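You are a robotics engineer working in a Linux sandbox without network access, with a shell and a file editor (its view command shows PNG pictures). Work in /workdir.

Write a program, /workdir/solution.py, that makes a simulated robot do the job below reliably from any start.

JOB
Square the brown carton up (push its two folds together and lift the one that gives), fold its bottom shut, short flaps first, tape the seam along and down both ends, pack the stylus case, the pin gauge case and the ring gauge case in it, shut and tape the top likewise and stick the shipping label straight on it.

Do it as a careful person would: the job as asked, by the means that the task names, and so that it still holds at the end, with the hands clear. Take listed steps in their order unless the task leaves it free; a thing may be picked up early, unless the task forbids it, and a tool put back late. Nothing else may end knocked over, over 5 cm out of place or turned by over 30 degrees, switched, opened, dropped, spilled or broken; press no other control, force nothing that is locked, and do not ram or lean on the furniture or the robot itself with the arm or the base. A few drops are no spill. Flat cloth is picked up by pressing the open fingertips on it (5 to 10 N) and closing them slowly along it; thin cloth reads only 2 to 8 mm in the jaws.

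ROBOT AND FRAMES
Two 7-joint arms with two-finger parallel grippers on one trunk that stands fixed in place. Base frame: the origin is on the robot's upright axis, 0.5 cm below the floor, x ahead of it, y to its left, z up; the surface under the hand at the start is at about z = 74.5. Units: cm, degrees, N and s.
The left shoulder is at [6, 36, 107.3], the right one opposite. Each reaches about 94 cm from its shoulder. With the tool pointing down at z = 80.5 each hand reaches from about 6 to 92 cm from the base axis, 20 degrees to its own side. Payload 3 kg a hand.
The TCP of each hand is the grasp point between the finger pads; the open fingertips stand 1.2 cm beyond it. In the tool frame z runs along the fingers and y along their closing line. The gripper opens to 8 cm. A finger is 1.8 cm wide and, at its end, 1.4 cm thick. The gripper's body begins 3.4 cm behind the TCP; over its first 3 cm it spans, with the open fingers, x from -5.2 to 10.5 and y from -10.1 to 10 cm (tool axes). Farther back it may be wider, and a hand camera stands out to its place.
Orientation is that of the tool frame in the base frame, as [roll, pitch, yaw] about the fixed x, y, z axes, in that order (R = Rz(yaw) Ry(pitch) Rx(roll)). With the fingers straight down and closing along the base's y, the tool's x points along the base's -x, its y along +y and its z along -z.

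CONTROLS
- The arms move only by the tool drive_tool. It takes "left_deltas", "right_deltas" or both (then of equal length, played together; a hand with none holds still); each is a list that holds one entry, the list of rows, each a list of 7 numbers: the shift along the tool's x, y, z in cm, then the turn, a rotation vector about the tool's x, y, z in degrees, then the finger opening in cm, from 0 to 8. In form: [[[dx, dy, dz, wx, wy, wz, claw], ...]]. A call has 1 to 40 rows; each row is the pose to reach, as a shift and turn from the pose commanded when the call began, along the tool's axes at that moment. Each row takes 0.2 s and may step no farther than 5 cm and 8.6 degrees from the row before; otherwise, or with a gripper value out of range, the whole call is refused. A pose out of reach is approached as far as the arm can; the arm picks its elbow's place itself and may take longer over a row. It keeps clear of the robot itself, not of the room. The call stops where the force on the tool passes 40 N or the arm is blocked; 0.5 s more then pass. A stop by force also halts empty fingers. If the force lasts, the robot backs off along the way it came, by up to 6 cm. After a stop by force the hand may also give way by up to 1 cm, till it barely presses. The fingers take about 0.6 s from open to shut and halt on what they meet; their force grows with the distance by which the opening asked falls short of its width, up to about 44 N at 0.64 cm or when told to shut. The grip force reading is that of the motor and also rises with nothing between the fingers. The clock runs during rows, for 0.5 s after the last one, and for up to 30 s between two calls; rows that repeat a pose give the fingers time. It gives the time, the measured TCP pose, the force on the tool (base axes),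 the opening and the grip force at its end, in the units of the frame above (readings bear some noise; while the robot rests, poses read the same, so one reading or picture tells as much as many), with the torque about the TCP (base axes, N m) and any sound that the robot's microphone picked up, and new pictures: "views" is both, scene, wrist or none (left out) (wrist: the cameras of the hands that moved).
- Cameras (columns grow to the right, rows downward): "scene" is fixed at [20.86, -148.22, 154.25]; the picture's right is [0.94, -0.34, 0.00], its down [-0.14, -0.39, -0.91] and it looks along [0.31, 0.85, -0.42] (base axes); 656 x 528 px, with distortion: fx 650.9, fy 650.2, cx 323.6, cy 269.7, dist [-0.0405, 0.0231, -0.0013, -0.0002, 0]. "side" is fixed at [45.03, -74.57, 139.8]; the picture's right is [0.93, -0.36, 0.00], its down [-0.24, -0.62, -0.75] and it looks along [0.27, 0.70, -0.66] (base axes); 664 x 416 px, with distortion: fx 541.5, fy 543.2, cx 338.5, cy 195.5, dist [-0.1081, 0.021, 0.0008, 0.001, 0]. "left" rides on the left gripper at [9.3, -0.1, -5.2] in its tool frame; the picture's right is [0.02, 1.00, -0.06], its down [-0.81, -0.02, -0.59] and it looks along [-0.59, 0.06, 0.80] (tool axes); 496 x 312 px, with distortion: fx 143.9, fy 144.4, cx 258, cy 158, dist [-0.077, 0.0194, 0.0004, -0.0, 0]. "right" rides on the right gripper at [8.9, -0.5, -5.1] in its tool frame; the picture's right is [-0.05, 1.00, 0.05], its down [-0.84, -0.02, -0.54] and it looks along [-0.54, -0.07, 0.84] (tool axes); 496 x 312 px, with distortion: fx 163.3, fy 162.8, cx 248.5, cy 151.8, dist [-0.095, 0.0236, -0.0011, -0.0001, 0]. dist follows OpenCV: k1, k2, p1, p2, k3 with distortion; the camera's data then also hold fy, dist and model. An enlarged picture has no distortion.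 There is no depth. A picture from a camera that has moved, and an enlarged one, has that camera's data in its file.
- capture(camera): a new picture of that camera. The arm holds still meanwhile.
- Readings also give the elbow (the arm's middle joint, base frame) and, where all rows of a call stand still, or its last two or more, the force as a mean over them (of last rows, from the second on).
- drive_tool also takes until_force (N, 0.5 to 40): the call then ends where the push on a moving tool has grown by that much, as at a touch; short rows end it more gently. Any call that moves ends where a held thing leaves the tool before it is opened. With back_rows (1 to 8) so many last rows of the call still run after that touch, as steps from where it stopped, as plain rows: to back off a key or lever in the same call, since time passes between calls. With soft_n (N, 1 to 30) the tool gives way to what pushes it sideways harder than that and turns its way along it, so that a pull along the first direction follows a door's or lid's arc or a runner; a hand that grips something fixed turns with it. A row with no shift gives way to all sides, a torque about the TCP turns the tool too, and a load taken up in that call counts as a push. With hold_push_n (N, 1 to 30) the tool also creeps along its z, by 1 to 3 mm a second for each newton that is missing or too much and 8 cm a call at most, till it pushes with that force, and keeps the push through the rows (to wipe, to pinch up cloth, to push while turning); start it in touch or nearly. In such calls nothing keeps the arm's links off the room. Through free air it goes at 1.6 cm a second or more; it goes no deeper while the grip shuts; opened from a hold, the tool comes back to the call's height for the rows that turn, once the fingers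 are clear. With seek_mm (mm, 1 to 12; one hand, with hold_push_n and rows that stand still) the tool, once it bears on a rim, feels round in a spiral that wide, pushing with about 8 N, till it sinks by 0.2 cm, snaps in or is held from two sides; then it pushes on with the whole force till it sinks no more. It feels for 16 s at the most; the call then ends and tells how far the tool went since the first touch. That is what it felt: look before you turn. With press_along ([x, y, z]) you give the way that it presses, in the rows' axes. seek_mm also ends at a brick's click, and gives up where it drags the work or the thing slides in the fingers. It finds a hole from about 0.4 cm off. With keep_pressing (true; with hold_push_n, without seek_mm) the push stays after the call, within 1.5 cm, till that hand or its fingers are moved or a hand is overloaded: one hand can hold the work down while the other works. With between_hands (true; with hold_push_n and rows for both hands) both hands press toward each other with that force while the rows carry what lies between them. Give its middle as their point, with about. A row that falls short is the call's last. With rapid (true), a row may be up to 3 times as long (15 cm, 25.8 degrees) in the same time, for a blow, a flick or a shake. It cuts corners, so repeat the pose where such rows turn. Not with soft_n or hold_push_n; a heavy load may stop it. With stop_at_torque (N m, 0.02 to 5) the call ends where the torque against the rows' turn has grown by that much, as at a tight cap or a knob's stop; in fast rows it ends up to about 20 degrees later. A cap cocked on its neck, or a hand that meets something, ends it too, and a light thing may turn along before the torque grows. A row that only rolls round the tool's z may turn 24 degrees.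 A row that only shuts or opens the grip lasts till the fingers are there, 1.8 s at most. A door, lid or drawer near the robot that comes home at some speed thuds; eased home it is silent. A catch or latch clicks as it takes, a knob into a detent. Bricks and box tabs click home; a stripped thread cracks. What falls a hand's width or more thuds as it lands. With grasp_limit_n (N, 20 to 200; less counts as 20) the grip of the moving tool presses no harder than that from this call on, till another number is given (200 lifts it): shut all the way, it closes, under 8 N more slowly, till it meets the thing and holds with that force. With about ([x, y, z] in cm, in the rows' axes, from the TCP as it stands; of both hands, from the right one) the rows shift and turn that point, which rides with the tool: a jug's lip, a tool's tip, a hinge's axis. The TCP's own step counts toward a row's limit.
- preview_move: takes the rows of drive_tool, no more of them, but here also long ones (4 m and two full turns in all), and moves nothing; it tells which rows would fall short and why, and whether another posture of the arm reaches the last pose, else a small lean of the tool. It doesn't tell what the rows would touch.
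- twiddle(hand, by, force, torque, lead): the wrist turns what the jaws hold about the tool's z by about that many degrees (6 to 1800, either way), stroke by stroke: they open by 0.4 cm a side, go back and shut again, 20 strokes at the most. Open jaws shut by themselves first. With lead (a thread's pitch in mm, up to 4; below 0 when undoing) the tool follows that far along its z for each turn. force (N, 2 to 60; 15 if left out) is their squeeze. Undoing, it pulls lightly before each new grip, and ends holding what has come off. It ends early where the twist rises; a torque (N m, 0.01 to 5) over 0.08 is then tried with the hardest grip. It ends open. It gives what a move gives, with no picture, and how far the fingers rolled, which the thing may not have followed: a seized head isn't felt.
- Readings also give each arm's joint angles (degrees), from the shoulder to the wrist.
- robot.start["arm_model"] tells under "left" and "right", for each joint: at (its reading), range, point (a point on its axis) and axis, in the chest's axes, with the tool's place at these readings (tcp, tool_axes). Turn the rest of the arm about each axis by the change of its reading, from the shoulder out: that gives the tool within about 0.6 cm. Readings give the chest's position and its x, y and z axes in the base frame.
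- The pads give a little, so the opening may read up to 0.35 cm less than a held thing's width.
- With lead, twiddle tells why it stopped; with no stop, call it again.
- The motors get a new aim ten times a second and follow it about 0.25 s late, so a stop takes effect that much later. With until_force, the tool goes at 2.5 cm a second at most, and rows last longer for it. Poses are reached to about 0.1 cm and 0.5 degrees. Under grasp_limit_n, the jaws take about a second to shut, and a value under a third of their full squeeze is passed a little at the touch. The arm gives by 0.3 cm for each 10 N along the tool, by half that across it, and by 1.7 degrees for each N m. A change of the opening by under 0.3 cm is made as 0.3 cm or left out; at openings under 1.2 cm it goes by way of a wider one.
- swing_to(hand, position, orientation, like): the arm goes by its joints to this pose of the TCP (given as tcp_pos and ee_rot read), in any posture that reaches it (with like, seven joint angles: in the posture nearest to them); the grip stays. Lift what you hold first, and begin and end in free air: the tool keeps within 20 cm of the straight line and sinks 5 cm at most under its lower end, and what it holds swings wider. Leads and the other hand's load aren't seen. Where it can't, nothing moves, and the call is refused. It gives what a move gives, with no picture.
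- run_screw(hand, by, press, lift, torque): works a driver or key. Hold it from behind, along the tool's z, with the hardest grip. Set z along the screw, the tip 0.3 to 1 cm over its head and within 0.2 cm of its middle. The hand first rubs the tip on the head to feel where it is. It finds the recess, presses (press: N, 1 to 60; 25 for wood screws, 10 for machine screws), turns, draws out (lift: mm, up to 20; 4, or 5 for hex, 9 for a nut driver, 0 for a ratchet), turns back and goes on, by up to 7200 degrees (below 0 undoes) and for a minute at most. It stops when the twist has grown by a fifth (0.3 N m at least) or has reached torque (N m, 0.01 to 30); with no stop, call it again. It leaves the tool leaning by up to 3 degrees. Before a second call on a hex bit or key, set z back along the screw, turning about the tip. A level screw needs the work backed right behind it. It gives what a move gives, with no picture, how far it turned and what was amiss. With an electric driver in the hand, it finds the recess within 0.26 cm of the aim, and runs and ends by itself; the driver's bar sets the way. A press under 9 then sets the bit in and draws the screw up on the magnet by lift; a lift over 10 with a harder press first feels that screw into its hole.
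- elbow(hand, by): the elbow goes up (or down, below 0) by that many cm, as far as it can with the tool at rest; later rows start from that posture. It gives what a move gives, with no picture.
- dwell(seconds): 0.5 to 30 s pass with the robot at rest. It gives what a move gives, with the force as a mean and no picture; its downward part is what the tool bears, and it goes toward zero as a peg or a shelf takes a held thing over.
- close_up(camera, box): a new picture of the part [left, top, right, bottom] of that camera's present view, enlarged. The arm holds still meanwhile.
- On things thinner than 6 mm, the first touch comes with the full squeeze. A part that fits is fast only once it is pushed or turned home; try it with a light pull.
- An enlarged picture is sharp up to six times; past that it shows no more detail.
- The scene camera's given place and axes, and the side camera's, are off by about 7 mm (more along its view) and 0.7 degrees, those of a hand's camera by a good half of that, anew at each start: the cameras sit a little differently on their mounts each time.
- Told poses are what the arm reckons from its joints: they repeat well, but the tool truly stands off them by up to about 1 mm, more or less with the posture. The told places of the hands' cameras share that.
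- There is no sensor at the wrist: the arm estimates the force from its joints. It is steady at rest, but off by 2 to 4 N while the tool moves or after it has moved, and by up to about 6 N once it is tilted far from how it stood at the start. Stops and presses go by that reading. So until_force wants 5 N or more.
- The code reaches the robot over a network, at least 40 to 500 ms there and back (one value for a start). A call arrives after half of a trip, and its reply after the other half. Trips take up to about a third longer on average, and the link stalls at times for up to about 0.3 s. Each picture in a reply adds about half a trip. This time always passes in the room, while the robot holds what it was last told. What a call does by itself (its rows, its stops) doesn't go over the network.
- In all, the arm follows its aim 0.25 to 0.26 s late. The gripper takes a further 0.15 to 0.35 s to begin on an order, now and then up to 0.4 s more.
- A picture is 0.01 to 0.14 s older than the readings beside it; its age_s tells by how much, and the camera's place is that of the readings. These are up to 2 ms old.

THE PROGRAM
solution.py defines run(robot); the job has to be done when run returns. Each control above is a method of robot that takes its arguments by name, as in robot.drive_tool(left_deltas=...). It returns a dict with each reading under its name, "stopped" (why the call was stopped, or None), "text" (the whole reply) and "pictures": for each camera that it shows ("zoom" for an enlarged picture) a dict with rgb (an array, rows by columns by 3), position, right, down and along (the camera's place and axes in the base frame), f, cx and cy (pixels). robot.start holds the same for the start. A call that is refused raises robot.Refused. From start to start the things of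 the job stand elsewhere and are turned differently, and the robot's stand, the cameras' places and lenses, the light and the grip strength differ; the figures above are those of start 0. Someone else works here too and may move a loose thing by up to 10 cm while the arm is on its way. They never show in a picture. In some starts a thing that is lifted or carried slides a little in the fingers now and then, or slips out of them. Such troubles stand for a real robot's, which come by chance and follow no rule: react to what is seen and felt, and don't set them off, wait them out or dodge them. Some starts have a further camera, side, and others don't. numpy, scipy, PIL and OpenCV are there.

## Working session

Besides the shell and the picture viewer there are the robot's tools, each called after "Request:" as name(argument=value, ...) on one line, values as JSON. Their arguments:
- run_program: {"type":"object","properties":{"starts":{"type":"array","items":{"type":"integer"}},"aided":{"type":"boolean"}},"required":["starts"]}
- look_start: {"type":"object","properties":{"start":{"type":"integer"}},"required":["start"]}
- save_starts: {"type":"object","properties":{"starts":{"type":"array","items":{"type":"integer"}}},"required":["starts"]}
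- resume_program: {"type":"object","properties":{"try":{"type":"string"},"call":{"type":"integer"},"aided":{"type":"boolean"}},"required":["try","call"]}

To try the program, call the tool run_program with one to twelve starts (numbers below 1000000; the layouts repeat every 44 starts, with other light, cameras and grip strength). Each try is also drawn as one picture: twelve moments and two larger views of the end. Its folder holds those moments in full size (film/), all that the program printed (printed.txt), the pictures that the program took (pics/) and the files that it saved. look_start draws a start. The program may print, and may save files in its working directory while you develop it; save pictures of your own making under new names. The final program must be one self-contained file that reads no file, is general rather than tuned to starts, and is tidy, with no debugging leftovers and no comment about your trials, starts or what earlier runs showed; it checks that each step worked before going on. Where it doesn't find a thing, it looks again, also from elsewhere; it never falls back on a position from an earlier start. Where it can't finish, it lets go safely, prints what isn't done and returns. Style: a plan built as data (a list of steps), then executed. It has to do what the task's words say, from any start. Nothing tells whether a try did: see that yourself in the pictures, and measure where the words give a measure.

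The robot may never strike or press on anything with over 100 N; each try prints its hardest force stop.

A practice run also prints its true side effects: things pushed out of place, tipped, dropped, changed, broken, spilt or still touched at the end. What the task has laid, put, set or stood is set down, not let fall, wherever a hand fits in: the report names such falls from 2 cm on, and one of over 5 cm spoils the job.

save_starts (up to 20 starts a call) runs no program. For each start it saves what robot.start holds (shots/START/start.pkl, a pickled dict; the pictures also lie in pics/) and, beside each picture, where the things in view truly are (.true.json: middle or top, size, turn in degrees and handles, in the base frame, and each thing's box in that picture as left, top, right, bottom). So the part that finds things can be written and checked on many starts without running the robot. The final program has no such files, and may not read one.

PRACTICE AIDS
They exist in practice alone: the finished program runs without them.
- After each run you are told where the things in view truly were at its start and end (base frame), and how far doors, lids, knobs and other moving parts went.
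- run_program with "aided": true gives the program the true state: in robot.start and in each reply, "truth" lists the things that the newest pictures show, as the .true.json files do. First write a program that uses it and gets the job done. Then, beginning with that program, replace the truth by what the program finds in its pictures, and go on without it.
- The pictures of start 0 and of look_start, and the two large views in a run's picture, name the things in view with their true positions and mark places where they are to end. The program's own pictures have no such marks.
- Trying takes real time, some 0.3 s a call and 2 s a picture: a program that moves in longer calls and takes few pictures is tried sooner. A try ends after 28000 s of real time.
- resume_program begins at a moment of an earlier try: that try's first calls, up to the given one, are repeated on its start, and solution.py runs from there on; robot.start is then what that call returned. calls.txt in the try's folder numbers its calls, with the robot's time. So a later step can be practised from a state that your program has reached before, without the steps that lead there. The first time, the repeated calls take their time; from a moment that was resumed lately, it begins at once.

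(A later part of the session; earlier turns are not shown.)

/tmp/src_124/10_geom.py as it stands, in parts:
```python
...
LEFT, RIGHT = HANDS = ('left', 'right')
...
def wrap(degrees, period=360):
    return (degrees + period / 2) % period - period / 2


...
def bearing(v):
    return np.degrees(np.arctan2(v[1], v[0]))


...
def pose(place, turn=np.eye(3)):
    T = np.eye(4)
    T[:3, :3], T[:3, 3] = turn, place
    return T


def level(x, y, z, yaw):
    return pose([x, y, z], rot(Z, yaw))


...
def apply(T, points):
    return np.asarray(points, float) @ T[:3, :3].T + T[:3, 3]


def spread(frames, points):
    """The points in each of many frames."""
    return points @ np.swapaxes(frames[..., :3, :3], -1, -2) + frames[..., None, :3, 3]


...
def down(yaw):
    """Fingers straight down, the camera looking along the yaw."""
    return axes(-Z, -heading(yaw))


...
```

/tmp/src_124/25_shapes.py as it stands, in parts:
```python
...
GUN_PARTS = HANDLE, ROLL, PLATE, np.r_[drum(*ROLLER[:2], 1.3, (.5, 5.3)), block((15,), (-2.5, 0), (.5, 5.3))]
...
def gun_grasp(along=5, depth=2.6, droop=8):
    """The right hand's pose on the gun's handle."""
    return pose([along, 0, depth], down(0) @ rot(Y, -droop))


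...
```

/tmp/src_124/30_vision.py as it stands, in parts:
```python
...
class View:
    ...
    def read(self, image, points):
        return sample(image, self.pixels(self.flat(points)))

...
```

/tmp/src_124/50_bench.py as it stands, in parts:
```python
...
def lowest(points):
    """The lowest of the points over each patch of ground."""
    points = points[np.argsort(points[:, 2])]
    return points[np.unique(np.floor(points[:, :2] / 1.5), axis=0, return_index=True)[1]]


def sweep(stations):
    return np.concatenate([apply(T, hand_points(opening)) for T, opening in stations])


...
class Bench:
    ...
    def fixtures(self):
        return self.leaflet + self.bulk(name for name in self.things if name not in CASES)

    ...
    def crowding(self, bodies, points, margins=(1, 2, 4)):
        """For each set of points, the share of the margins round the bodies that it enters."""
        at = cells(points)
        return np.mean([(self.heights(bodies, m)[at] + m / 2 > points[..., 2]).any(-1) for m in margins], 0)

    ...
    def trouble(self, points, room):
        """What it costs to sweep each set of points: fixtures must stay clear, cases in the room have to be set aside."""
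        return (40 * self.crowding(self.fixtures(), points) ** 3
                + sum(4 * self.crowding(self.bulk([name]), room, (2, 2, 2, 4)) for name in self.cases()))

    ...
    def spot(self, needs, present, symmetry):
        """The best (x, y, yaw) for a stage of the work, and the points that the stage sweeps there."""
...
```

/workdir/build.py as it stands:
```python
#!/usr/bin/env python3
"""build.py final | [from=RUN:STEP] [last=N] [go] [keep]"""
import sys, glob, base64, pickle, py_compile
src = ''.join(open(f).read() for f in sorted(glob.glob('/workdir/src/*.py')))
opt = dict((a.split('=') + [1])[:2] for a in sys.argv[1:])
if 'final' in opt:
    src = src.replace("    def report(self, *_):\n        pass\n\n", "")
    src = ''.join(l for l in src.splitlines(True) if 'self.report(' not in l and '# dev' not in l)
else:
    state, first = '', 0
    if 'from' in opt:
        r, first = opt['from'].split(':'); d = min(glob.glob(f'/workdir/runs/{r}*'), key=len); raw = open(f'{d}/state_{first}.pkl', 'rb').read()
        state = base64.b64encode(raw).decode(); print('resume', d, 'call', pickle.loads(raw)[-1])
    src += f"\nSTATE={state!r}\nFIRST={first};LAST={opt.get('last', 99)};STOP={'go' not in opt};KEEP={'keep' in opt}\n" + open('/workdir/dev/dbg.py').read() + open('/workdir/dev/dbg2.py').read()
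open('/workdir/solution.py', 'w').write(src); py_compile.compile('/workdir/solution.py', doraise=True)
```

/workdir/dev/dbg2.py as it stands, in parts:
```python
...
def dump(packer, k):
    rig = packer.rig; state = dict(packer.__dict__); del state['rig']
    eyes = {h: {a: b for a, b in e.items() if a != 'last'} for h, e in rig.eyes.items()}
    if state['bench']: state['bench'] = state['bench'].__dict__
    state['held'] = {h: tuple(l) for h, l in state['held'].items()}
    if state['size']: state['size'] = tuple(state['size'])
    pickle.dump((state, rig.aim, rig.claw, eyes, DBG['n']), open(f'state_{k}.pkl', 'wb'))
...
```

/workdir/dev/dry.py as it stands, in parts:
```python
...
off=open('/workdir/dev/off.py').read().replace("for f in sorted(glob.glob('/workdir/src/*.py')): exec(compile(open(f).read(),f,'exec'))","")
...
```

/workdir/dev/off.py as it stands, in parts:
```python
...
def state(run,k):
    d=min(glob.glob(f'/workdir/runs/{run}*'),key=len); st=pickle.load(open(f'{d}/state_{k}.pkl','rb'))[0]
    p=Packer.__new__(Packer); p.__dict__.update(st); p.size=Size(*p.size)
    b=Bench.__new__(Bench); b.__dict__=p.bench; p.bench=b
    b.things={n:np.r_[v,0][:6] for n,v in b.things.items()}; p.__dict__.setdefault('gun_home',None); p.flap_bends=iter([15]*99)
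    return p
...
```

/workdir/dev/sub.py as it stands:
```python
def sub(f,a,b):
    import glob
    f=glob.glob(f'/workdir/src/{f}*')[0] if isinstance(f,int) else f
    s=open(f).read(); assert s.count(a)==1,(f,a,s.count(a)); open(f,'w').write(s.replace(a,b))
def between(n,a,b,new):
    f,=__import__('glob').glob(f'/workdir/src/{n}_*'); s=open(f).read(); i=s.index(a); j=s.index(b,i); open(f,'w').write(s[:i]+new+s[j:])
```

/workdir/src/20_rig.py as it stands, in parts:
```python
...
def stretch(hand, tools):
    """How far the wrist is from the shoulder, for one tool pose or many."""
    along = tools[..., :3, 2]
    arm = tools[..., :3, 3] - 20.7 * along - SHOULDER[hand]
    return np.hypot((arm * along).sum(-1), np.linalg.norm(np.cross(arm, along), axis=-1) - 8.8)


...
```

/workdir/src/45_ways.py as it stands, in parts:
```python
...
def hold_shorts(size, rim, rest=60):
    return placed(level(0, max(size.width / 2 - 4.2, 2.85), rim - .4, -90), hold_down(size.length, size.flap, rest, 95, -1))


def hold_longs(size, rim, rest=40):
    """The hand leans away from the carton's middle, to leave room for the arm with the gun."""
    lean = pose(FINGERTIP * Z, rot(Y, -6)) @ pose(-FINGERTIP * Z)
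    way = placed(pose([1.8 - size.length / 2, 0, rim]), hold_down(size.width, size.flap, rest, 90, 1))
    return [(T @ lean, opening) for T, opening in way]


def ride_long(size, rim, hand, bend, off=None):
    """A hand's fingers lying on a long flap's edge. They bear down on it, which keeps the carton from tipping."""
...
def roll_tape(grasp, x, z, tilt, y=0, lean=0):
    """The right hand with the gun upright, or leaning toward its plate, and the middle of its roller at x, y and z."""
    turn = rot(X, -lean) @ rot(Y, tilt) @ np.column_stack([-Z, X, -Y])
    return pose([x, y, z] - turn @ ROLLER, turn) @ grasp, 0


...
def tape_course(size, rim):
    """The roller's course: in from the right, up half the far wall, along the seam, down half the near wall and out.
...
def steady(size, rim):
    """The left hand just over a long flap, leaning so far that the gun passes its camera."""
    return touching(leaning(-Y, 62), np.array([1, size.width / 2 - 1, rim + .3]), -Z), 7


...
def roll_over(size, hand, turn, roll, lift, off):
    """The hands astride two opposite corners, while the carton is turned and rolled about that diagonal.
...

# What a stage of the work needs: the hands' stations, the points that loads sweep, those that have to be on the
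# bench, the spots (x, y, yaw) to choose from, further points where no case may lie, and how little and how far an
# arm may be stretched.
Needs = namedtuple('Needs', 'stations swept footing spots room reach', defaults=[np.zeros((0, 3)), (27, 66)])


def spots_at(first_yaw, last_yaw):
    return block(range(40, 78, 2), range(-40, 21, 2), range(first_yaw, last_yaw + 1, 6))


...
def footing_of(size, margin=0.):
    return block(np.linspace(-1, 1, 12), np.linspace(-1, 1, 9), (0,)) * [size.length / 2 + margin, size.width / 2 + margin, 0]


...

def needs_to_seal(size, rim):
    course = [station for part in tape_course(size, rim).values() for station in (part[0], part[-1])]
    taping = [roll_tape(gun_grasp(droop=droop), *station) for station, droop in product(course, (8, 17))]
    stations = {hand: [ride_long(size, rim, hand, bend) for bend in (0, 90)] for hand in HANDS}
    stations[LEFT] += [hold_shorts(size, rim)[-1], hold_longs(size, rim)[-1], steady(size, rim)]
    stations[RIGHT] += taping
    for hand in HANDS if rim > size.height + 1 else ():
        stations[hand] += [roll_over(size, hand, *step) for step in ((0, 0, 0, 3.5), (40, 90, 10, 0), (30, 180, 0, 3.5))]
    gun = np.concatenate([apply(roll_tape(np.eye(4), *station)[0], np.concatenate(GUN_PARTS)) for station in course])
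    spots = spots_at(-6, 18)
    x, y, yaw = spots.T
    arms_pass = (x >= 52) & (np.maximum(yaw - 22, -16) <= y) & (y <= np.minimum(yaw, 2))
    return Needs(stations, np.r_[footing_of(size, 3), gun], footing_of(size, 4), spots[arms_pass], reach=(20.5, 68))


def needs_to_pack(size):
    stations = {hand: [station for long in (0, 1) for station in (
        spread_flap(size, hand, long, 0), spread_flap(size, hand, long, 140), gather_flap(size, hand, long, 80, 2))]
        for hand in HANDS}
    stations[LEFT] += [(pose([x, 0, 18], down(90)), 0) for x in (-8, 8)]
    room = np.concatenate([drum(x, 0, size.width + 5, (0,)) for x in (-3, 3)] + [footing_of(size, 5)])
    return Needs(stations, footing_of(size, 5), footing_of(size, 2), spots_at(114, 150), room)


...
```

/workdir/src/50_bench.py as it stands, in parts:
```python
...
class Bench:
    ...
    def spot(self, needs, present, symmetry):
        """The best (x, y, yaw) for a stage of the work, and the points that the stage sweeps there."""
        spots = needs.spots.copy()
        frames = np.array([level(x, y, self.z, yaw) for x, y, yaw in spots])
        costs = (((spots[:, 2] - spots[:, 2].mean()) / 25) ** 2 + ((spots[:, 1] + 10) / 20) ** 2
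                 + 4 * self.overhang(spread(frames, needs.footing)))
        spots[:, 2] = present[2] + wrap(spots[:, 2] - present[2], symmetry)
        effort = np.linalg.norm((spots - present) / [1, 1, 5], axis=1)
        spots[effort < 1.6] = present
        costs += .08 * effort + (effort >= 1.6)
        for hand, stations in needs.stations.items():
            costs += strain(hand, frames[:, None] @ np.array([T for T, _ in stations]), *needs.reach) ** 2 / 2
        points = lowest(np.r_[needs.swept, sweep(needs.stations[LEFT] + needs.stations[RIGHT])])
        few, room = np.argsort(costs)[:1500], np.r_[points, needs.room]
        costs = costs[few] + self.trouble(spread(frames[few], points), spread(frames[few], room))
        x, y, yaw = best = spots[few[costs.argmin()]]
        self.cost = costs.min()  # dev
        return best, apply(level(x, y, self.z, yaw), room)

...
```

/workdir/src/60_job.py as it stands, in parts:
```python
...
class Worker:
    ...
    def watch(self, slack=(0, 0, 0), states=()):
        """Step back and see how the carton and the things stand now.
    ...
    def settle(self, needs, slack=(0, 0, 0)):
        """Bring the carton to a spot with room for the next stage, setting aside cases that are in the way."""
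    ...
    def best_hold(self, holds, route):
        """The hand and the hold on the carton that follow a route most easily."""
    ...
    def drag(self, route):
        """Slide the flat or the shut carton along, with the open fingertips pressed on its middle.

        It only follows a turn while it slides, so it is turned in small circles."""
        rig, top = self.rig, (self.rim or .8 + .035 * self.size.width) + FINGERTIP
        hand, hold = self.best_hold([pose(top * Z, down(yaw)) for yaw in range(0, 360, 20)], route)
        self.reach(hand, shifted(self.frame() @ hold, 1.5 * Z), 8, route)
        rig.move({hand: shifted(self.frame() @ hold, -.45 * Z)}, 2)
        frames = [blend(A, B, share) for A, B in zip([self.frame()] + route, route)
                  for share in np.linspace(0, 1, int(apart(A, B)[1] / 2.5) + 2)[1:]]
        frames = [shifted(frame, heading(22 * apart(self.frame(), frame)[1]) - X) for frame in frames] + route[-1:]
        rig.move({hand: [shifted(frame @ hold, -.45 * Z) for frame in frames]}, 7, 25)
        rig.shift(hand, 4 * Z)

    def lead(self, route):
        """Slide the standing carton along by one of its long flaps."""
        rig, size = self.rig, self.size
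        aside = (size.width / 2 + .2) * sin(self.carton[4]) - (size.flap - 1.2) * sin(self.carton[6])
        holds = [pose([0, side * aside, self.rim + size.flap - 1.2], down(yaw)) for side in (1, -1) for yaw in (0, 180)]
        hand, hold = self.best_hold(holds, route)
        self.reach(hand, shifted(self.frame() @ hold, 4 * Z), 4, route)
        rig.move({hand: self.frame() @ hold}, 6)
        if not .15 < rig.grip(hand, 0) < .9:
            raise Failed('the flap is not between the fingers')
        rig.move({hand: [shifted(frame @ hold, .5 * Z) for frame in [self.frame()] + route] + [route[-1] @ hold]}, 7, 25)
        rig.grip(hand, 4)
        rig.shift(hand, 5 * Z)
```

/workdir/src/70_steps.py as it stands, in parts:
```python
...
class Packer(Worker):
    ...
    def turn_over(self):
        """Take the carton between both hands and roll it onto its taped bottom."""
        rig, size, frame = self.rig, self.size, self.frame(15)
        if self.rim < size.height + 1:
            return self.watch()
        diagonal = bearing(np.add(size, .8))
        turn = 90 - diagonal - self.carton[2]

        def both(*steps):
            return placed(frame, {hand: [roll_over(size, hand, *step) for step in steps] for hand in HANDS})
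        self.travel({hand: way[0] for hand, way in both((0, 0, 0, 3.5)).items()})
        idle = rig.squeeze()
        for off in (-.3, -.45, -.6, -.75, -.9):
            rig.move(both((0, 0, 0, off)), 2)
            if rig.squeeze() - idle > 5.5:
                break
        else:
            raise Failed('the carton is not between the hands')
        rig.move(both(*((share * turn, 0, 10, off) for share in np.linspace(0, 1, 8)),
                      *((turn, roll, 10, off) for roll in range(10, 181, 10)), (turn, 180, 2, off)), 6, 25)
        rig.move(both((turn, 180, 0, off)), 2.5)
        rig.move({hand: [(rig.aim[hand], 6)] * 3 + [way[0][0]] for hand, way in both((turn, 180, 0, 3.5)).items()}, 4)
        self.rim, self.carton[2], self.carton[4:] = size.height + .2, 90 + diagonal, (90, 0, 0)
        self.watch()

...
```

View /tmp/m.png

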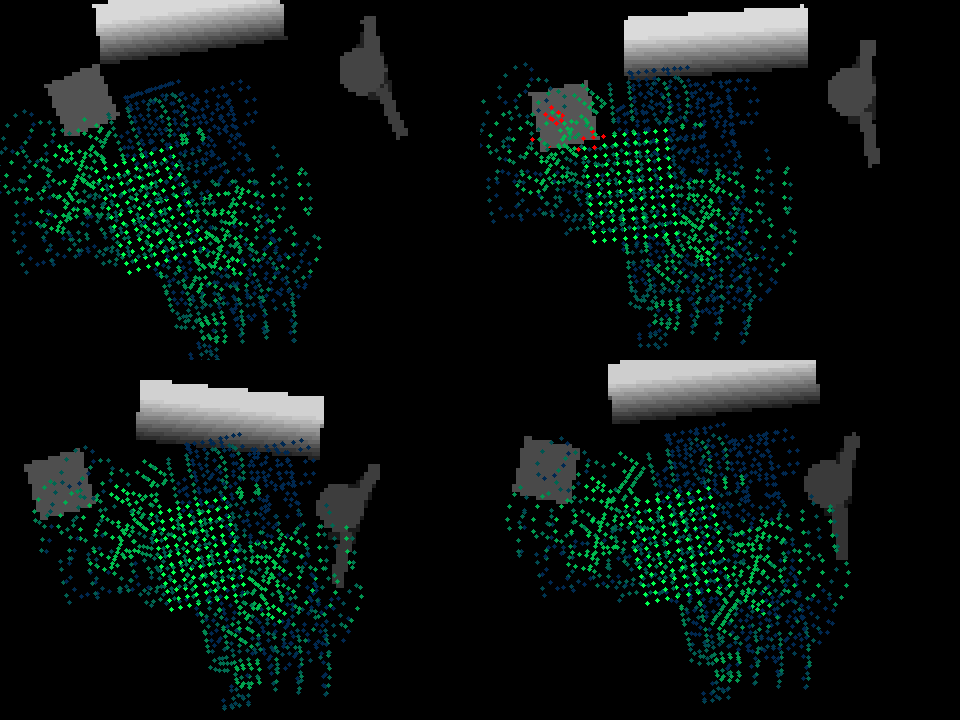

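```bash
cd /workdir && python3 - <<'E'
exec(open('dev/sub.py').read())
between(45,"# What a stage of the work needs:","def spots_at(",'''# What a stage of the work needs: the hands' stations, the points that loads sweep, those that have to be on the
# bench, the spots (x, y, yaw) to choose from, further points where no case may lie, those that the next stage would
# sweep on the same spot, and how little and how far an arm may be stretched.
NOWHERE = np.zeros((0, 3))
Needs = namedtuple('Needs', 'stations swept footing spots room later reach', defaults=[NOWHERE, NOWHERE, (27, 66)])


''')
between(45,"def needs_to_seal(","def needs_to_pack(",'''def needs_to_seal(size, rim):
    course = [station for part in tape_course(size, rim).values() for station in (part[0], part[-1])]
    stations = {hand: [ride_long(size, rim, hand, bend) for bend in (0, 90)] for hand in HANDS}
    stations[LEFT] += [hold_shorts(size, rim)[-1], hold_longs(size, rim)[-1], steady(size, rim)]
    stations[RIGHT] += [roll_tape(gun_grasp(droop=droop), *station) for station, droop in product(course, (8, 17))]
    gun = np.concatenate([apply(roll_tape(np.eye(4), *station)[0], np.concatenate(GUN_PARTS)) for station in course])
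    turning = lowest(sweep(sum(needs_to_turn(size).stations.values(), []))) if rim > size.height + 1 else NOWHERE
    spots = spots_at(-6, 18)
    x, y, yaw = spots.T
    arms_pass = (x >= 52) & (np.maximum(yaw - 22, -16) <= y) & (y <= np.minimum(yaw, 2))
    return Needs(stations, np.r_[footing_of(size, 3), gun], footing_of(size, 4), spots[arms_pass], turning, turning, (19.3, 68))


def needs_to_turn(size):
    steps = (0, 0, 0, 3.5), (40, 90, 10, 0), (30, 180, 0, 3.5)
    stations = {hand: [roll_over(size, hand, *step) for step in steps] for hand in HANDS}
    return Needs(stations, footing_of(size, 3), footing_of(size, 4), spots_at(-12, 30), reach=(21, 68))


''')
sub(50,"""        costs = costs[few] + self.trouble(spread(frames[few], points), spread(frames[few], room))
""","""        costs = (costs[few] + self.trouble(spread(frames[few], points), spread(frames[few], room))
                 + 4 * self.crowding(self.fixtures(), spread(frames[few], needs.later), (2, 2, 4)))
""")
sub(60,"""        hand, hold = self.best_hold([pose(top * Z, down(yaw)) for yaw in range(0, 360, 20)], route)
""","""        yaws = range(0, 360, 180 if self.rim > self.size.height + 1 else 20)
        hand, hold = self.best_hold([pose(top * Z, down(yaw)) for yaw in yaws], route)
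""")
sub(60,'''        It only follows a turn while it slides, so it is turned in small circles."""''','''        It only follows a turn while it slides, so it is turned in small circles. While it stands on its flaps,
        the fingertips bestride the seam to keep it from tipping."""''')
sub(70,"""        rig, size, frame = self.rig, self.size, self.frame(15)
        if self.rim < size.height + 1:
            return self.watch()
        diagonal = bearing(np.add(size, .8))
""","""        rig, size = self.rig, self.size
        if self.rim < size.height + 1:
            return self.watch()
        self.settle(needs_to_turn(size))
        frame, diagonal = self.frame(15), bearing(np.add(size, .8))
""")
E
sed -i "s/del state\['rig'\]/del state['rig'], state['flap_bends']/" dev/dbg2.py
cat > /tmp/s.py <<'E'
exec(open('/workdir/dev/off.py').read())
import os,warnings; warnings.simplefilter('ignore')
for d in sorted(glob.glob('/workdir/runs/12[04]_*')):
    p=state(d.split('/')[-1],6)
    g,_=p.bench.spot(needs_to_seal(p.size,p.rim),p.carton[:3],180); g[2]=wrap(g[2],180)
    T=roll_tape(gun_grasp(droop=17),*tape_course(p.size,p.rim)['down'][0])[0]
    s=f'{g.astype(int)} {stretch(RIGHT,level(g[0],g[1],p.bench.z,g[2])@T):.1f} c{p.bench.cost:.0f}'
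    g=g+[.3,-.2,1.2]; h,_=p.bench.spot(needs_to_turn(p.size),g,180)
    print(d.split('start')[1],s,'' if np.allclose(g,h) else h.astype(int),end='; ')
E
python3 /tmp/s.py | sed 's/  */ /g'; python3 dev/dry.py 122_start38 | tail; ./build.py from=124_start88:6 last=11 go 2>/dev/null
```

```text
13 [ 62 -10 6] 18.4 c3 [ 60 -10 11]; 14 [ 60 -10 12] 18.3 c3 ; 15 [60 -4 12] 19.3 c3 ; 16 [60 -4 0] 19.7 c2 [60 -4 11]; 17 [58 -2 0] 20.2 c3 ; 18 [60 -4 0] 19.4 c7 [ 50 -10 17]; 19 [56 2 18] 19.3 c4 ; 20 [62 -8 6] 18.0 c4 [58 -8 17]; 22 [ 60 -10 -6] 18.3 c4 [ 56 -16 11]; 24 [ 64 -16 6] 19.4 c5 [ 58 -16 11]; 105 [58 -2 0] 20.2 c3 ; 106 [62 -6 0] 19.4 c7 [ 50 -10 17]; 107 [ 60 -10 12] 18.1 c5 ; 108 [60 -8 12] 17.4 c6 [58 -8 17]; 124 [ 64 -10 0] 19.9 c2 [ 60 -10 11]; 46 [58 0 6] 19.3 c3 ; 51 [56 2 18] 18.9 c5 ; 65 [54 2 6] 19.0 c4 ; 81 [60 -2 6] 19.4 c2 [60 -4 11]; 82 [56 -2 0] 19.6 c3 ; 83 [58 0 0] 21.8 c4 [56 -2 5]; 88 [ 66 -14 -6] 19.2 c7 [ 60 -18 17]; dry run done
resume /workdir/runs/124_start88 call 186
```

```bash
cd /workdir && ls && wc -l src/*.py solution.py && tail -5 solution.py
```

```text
__pycache__
build.py
dev
ex.sh
gl.sh
last.sh
lg.sh
mont.py
pics
runs
see.sh
shots
sm.sh
solution.py
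sq.sh
src
start0
xp.sh
   139 src/10_geom.py
   171 src/20_rig.py
   150 src/25_shapes.py
   218 src/30_vision.py
   150 src/40_find.py
   285 src/45_ways.py
   109 src/50_bench.py
   477 src/60_job.py
   425 src/70_steps.py
    60 src/90_plan.py
  2293 solution.py
  4477 total
    try:
        _run(robot); dump(packers[0], DBG.get('step', 98) + 1); log(f"== end (call {DBG['n']})")
    except KeyboardInterrupt: pass
    except Exception: log('!! crash', traceback.format_exc()[-600:])
    if KEEP: pickle.dump(DBG, open('data.pkl', 'wb'))
```

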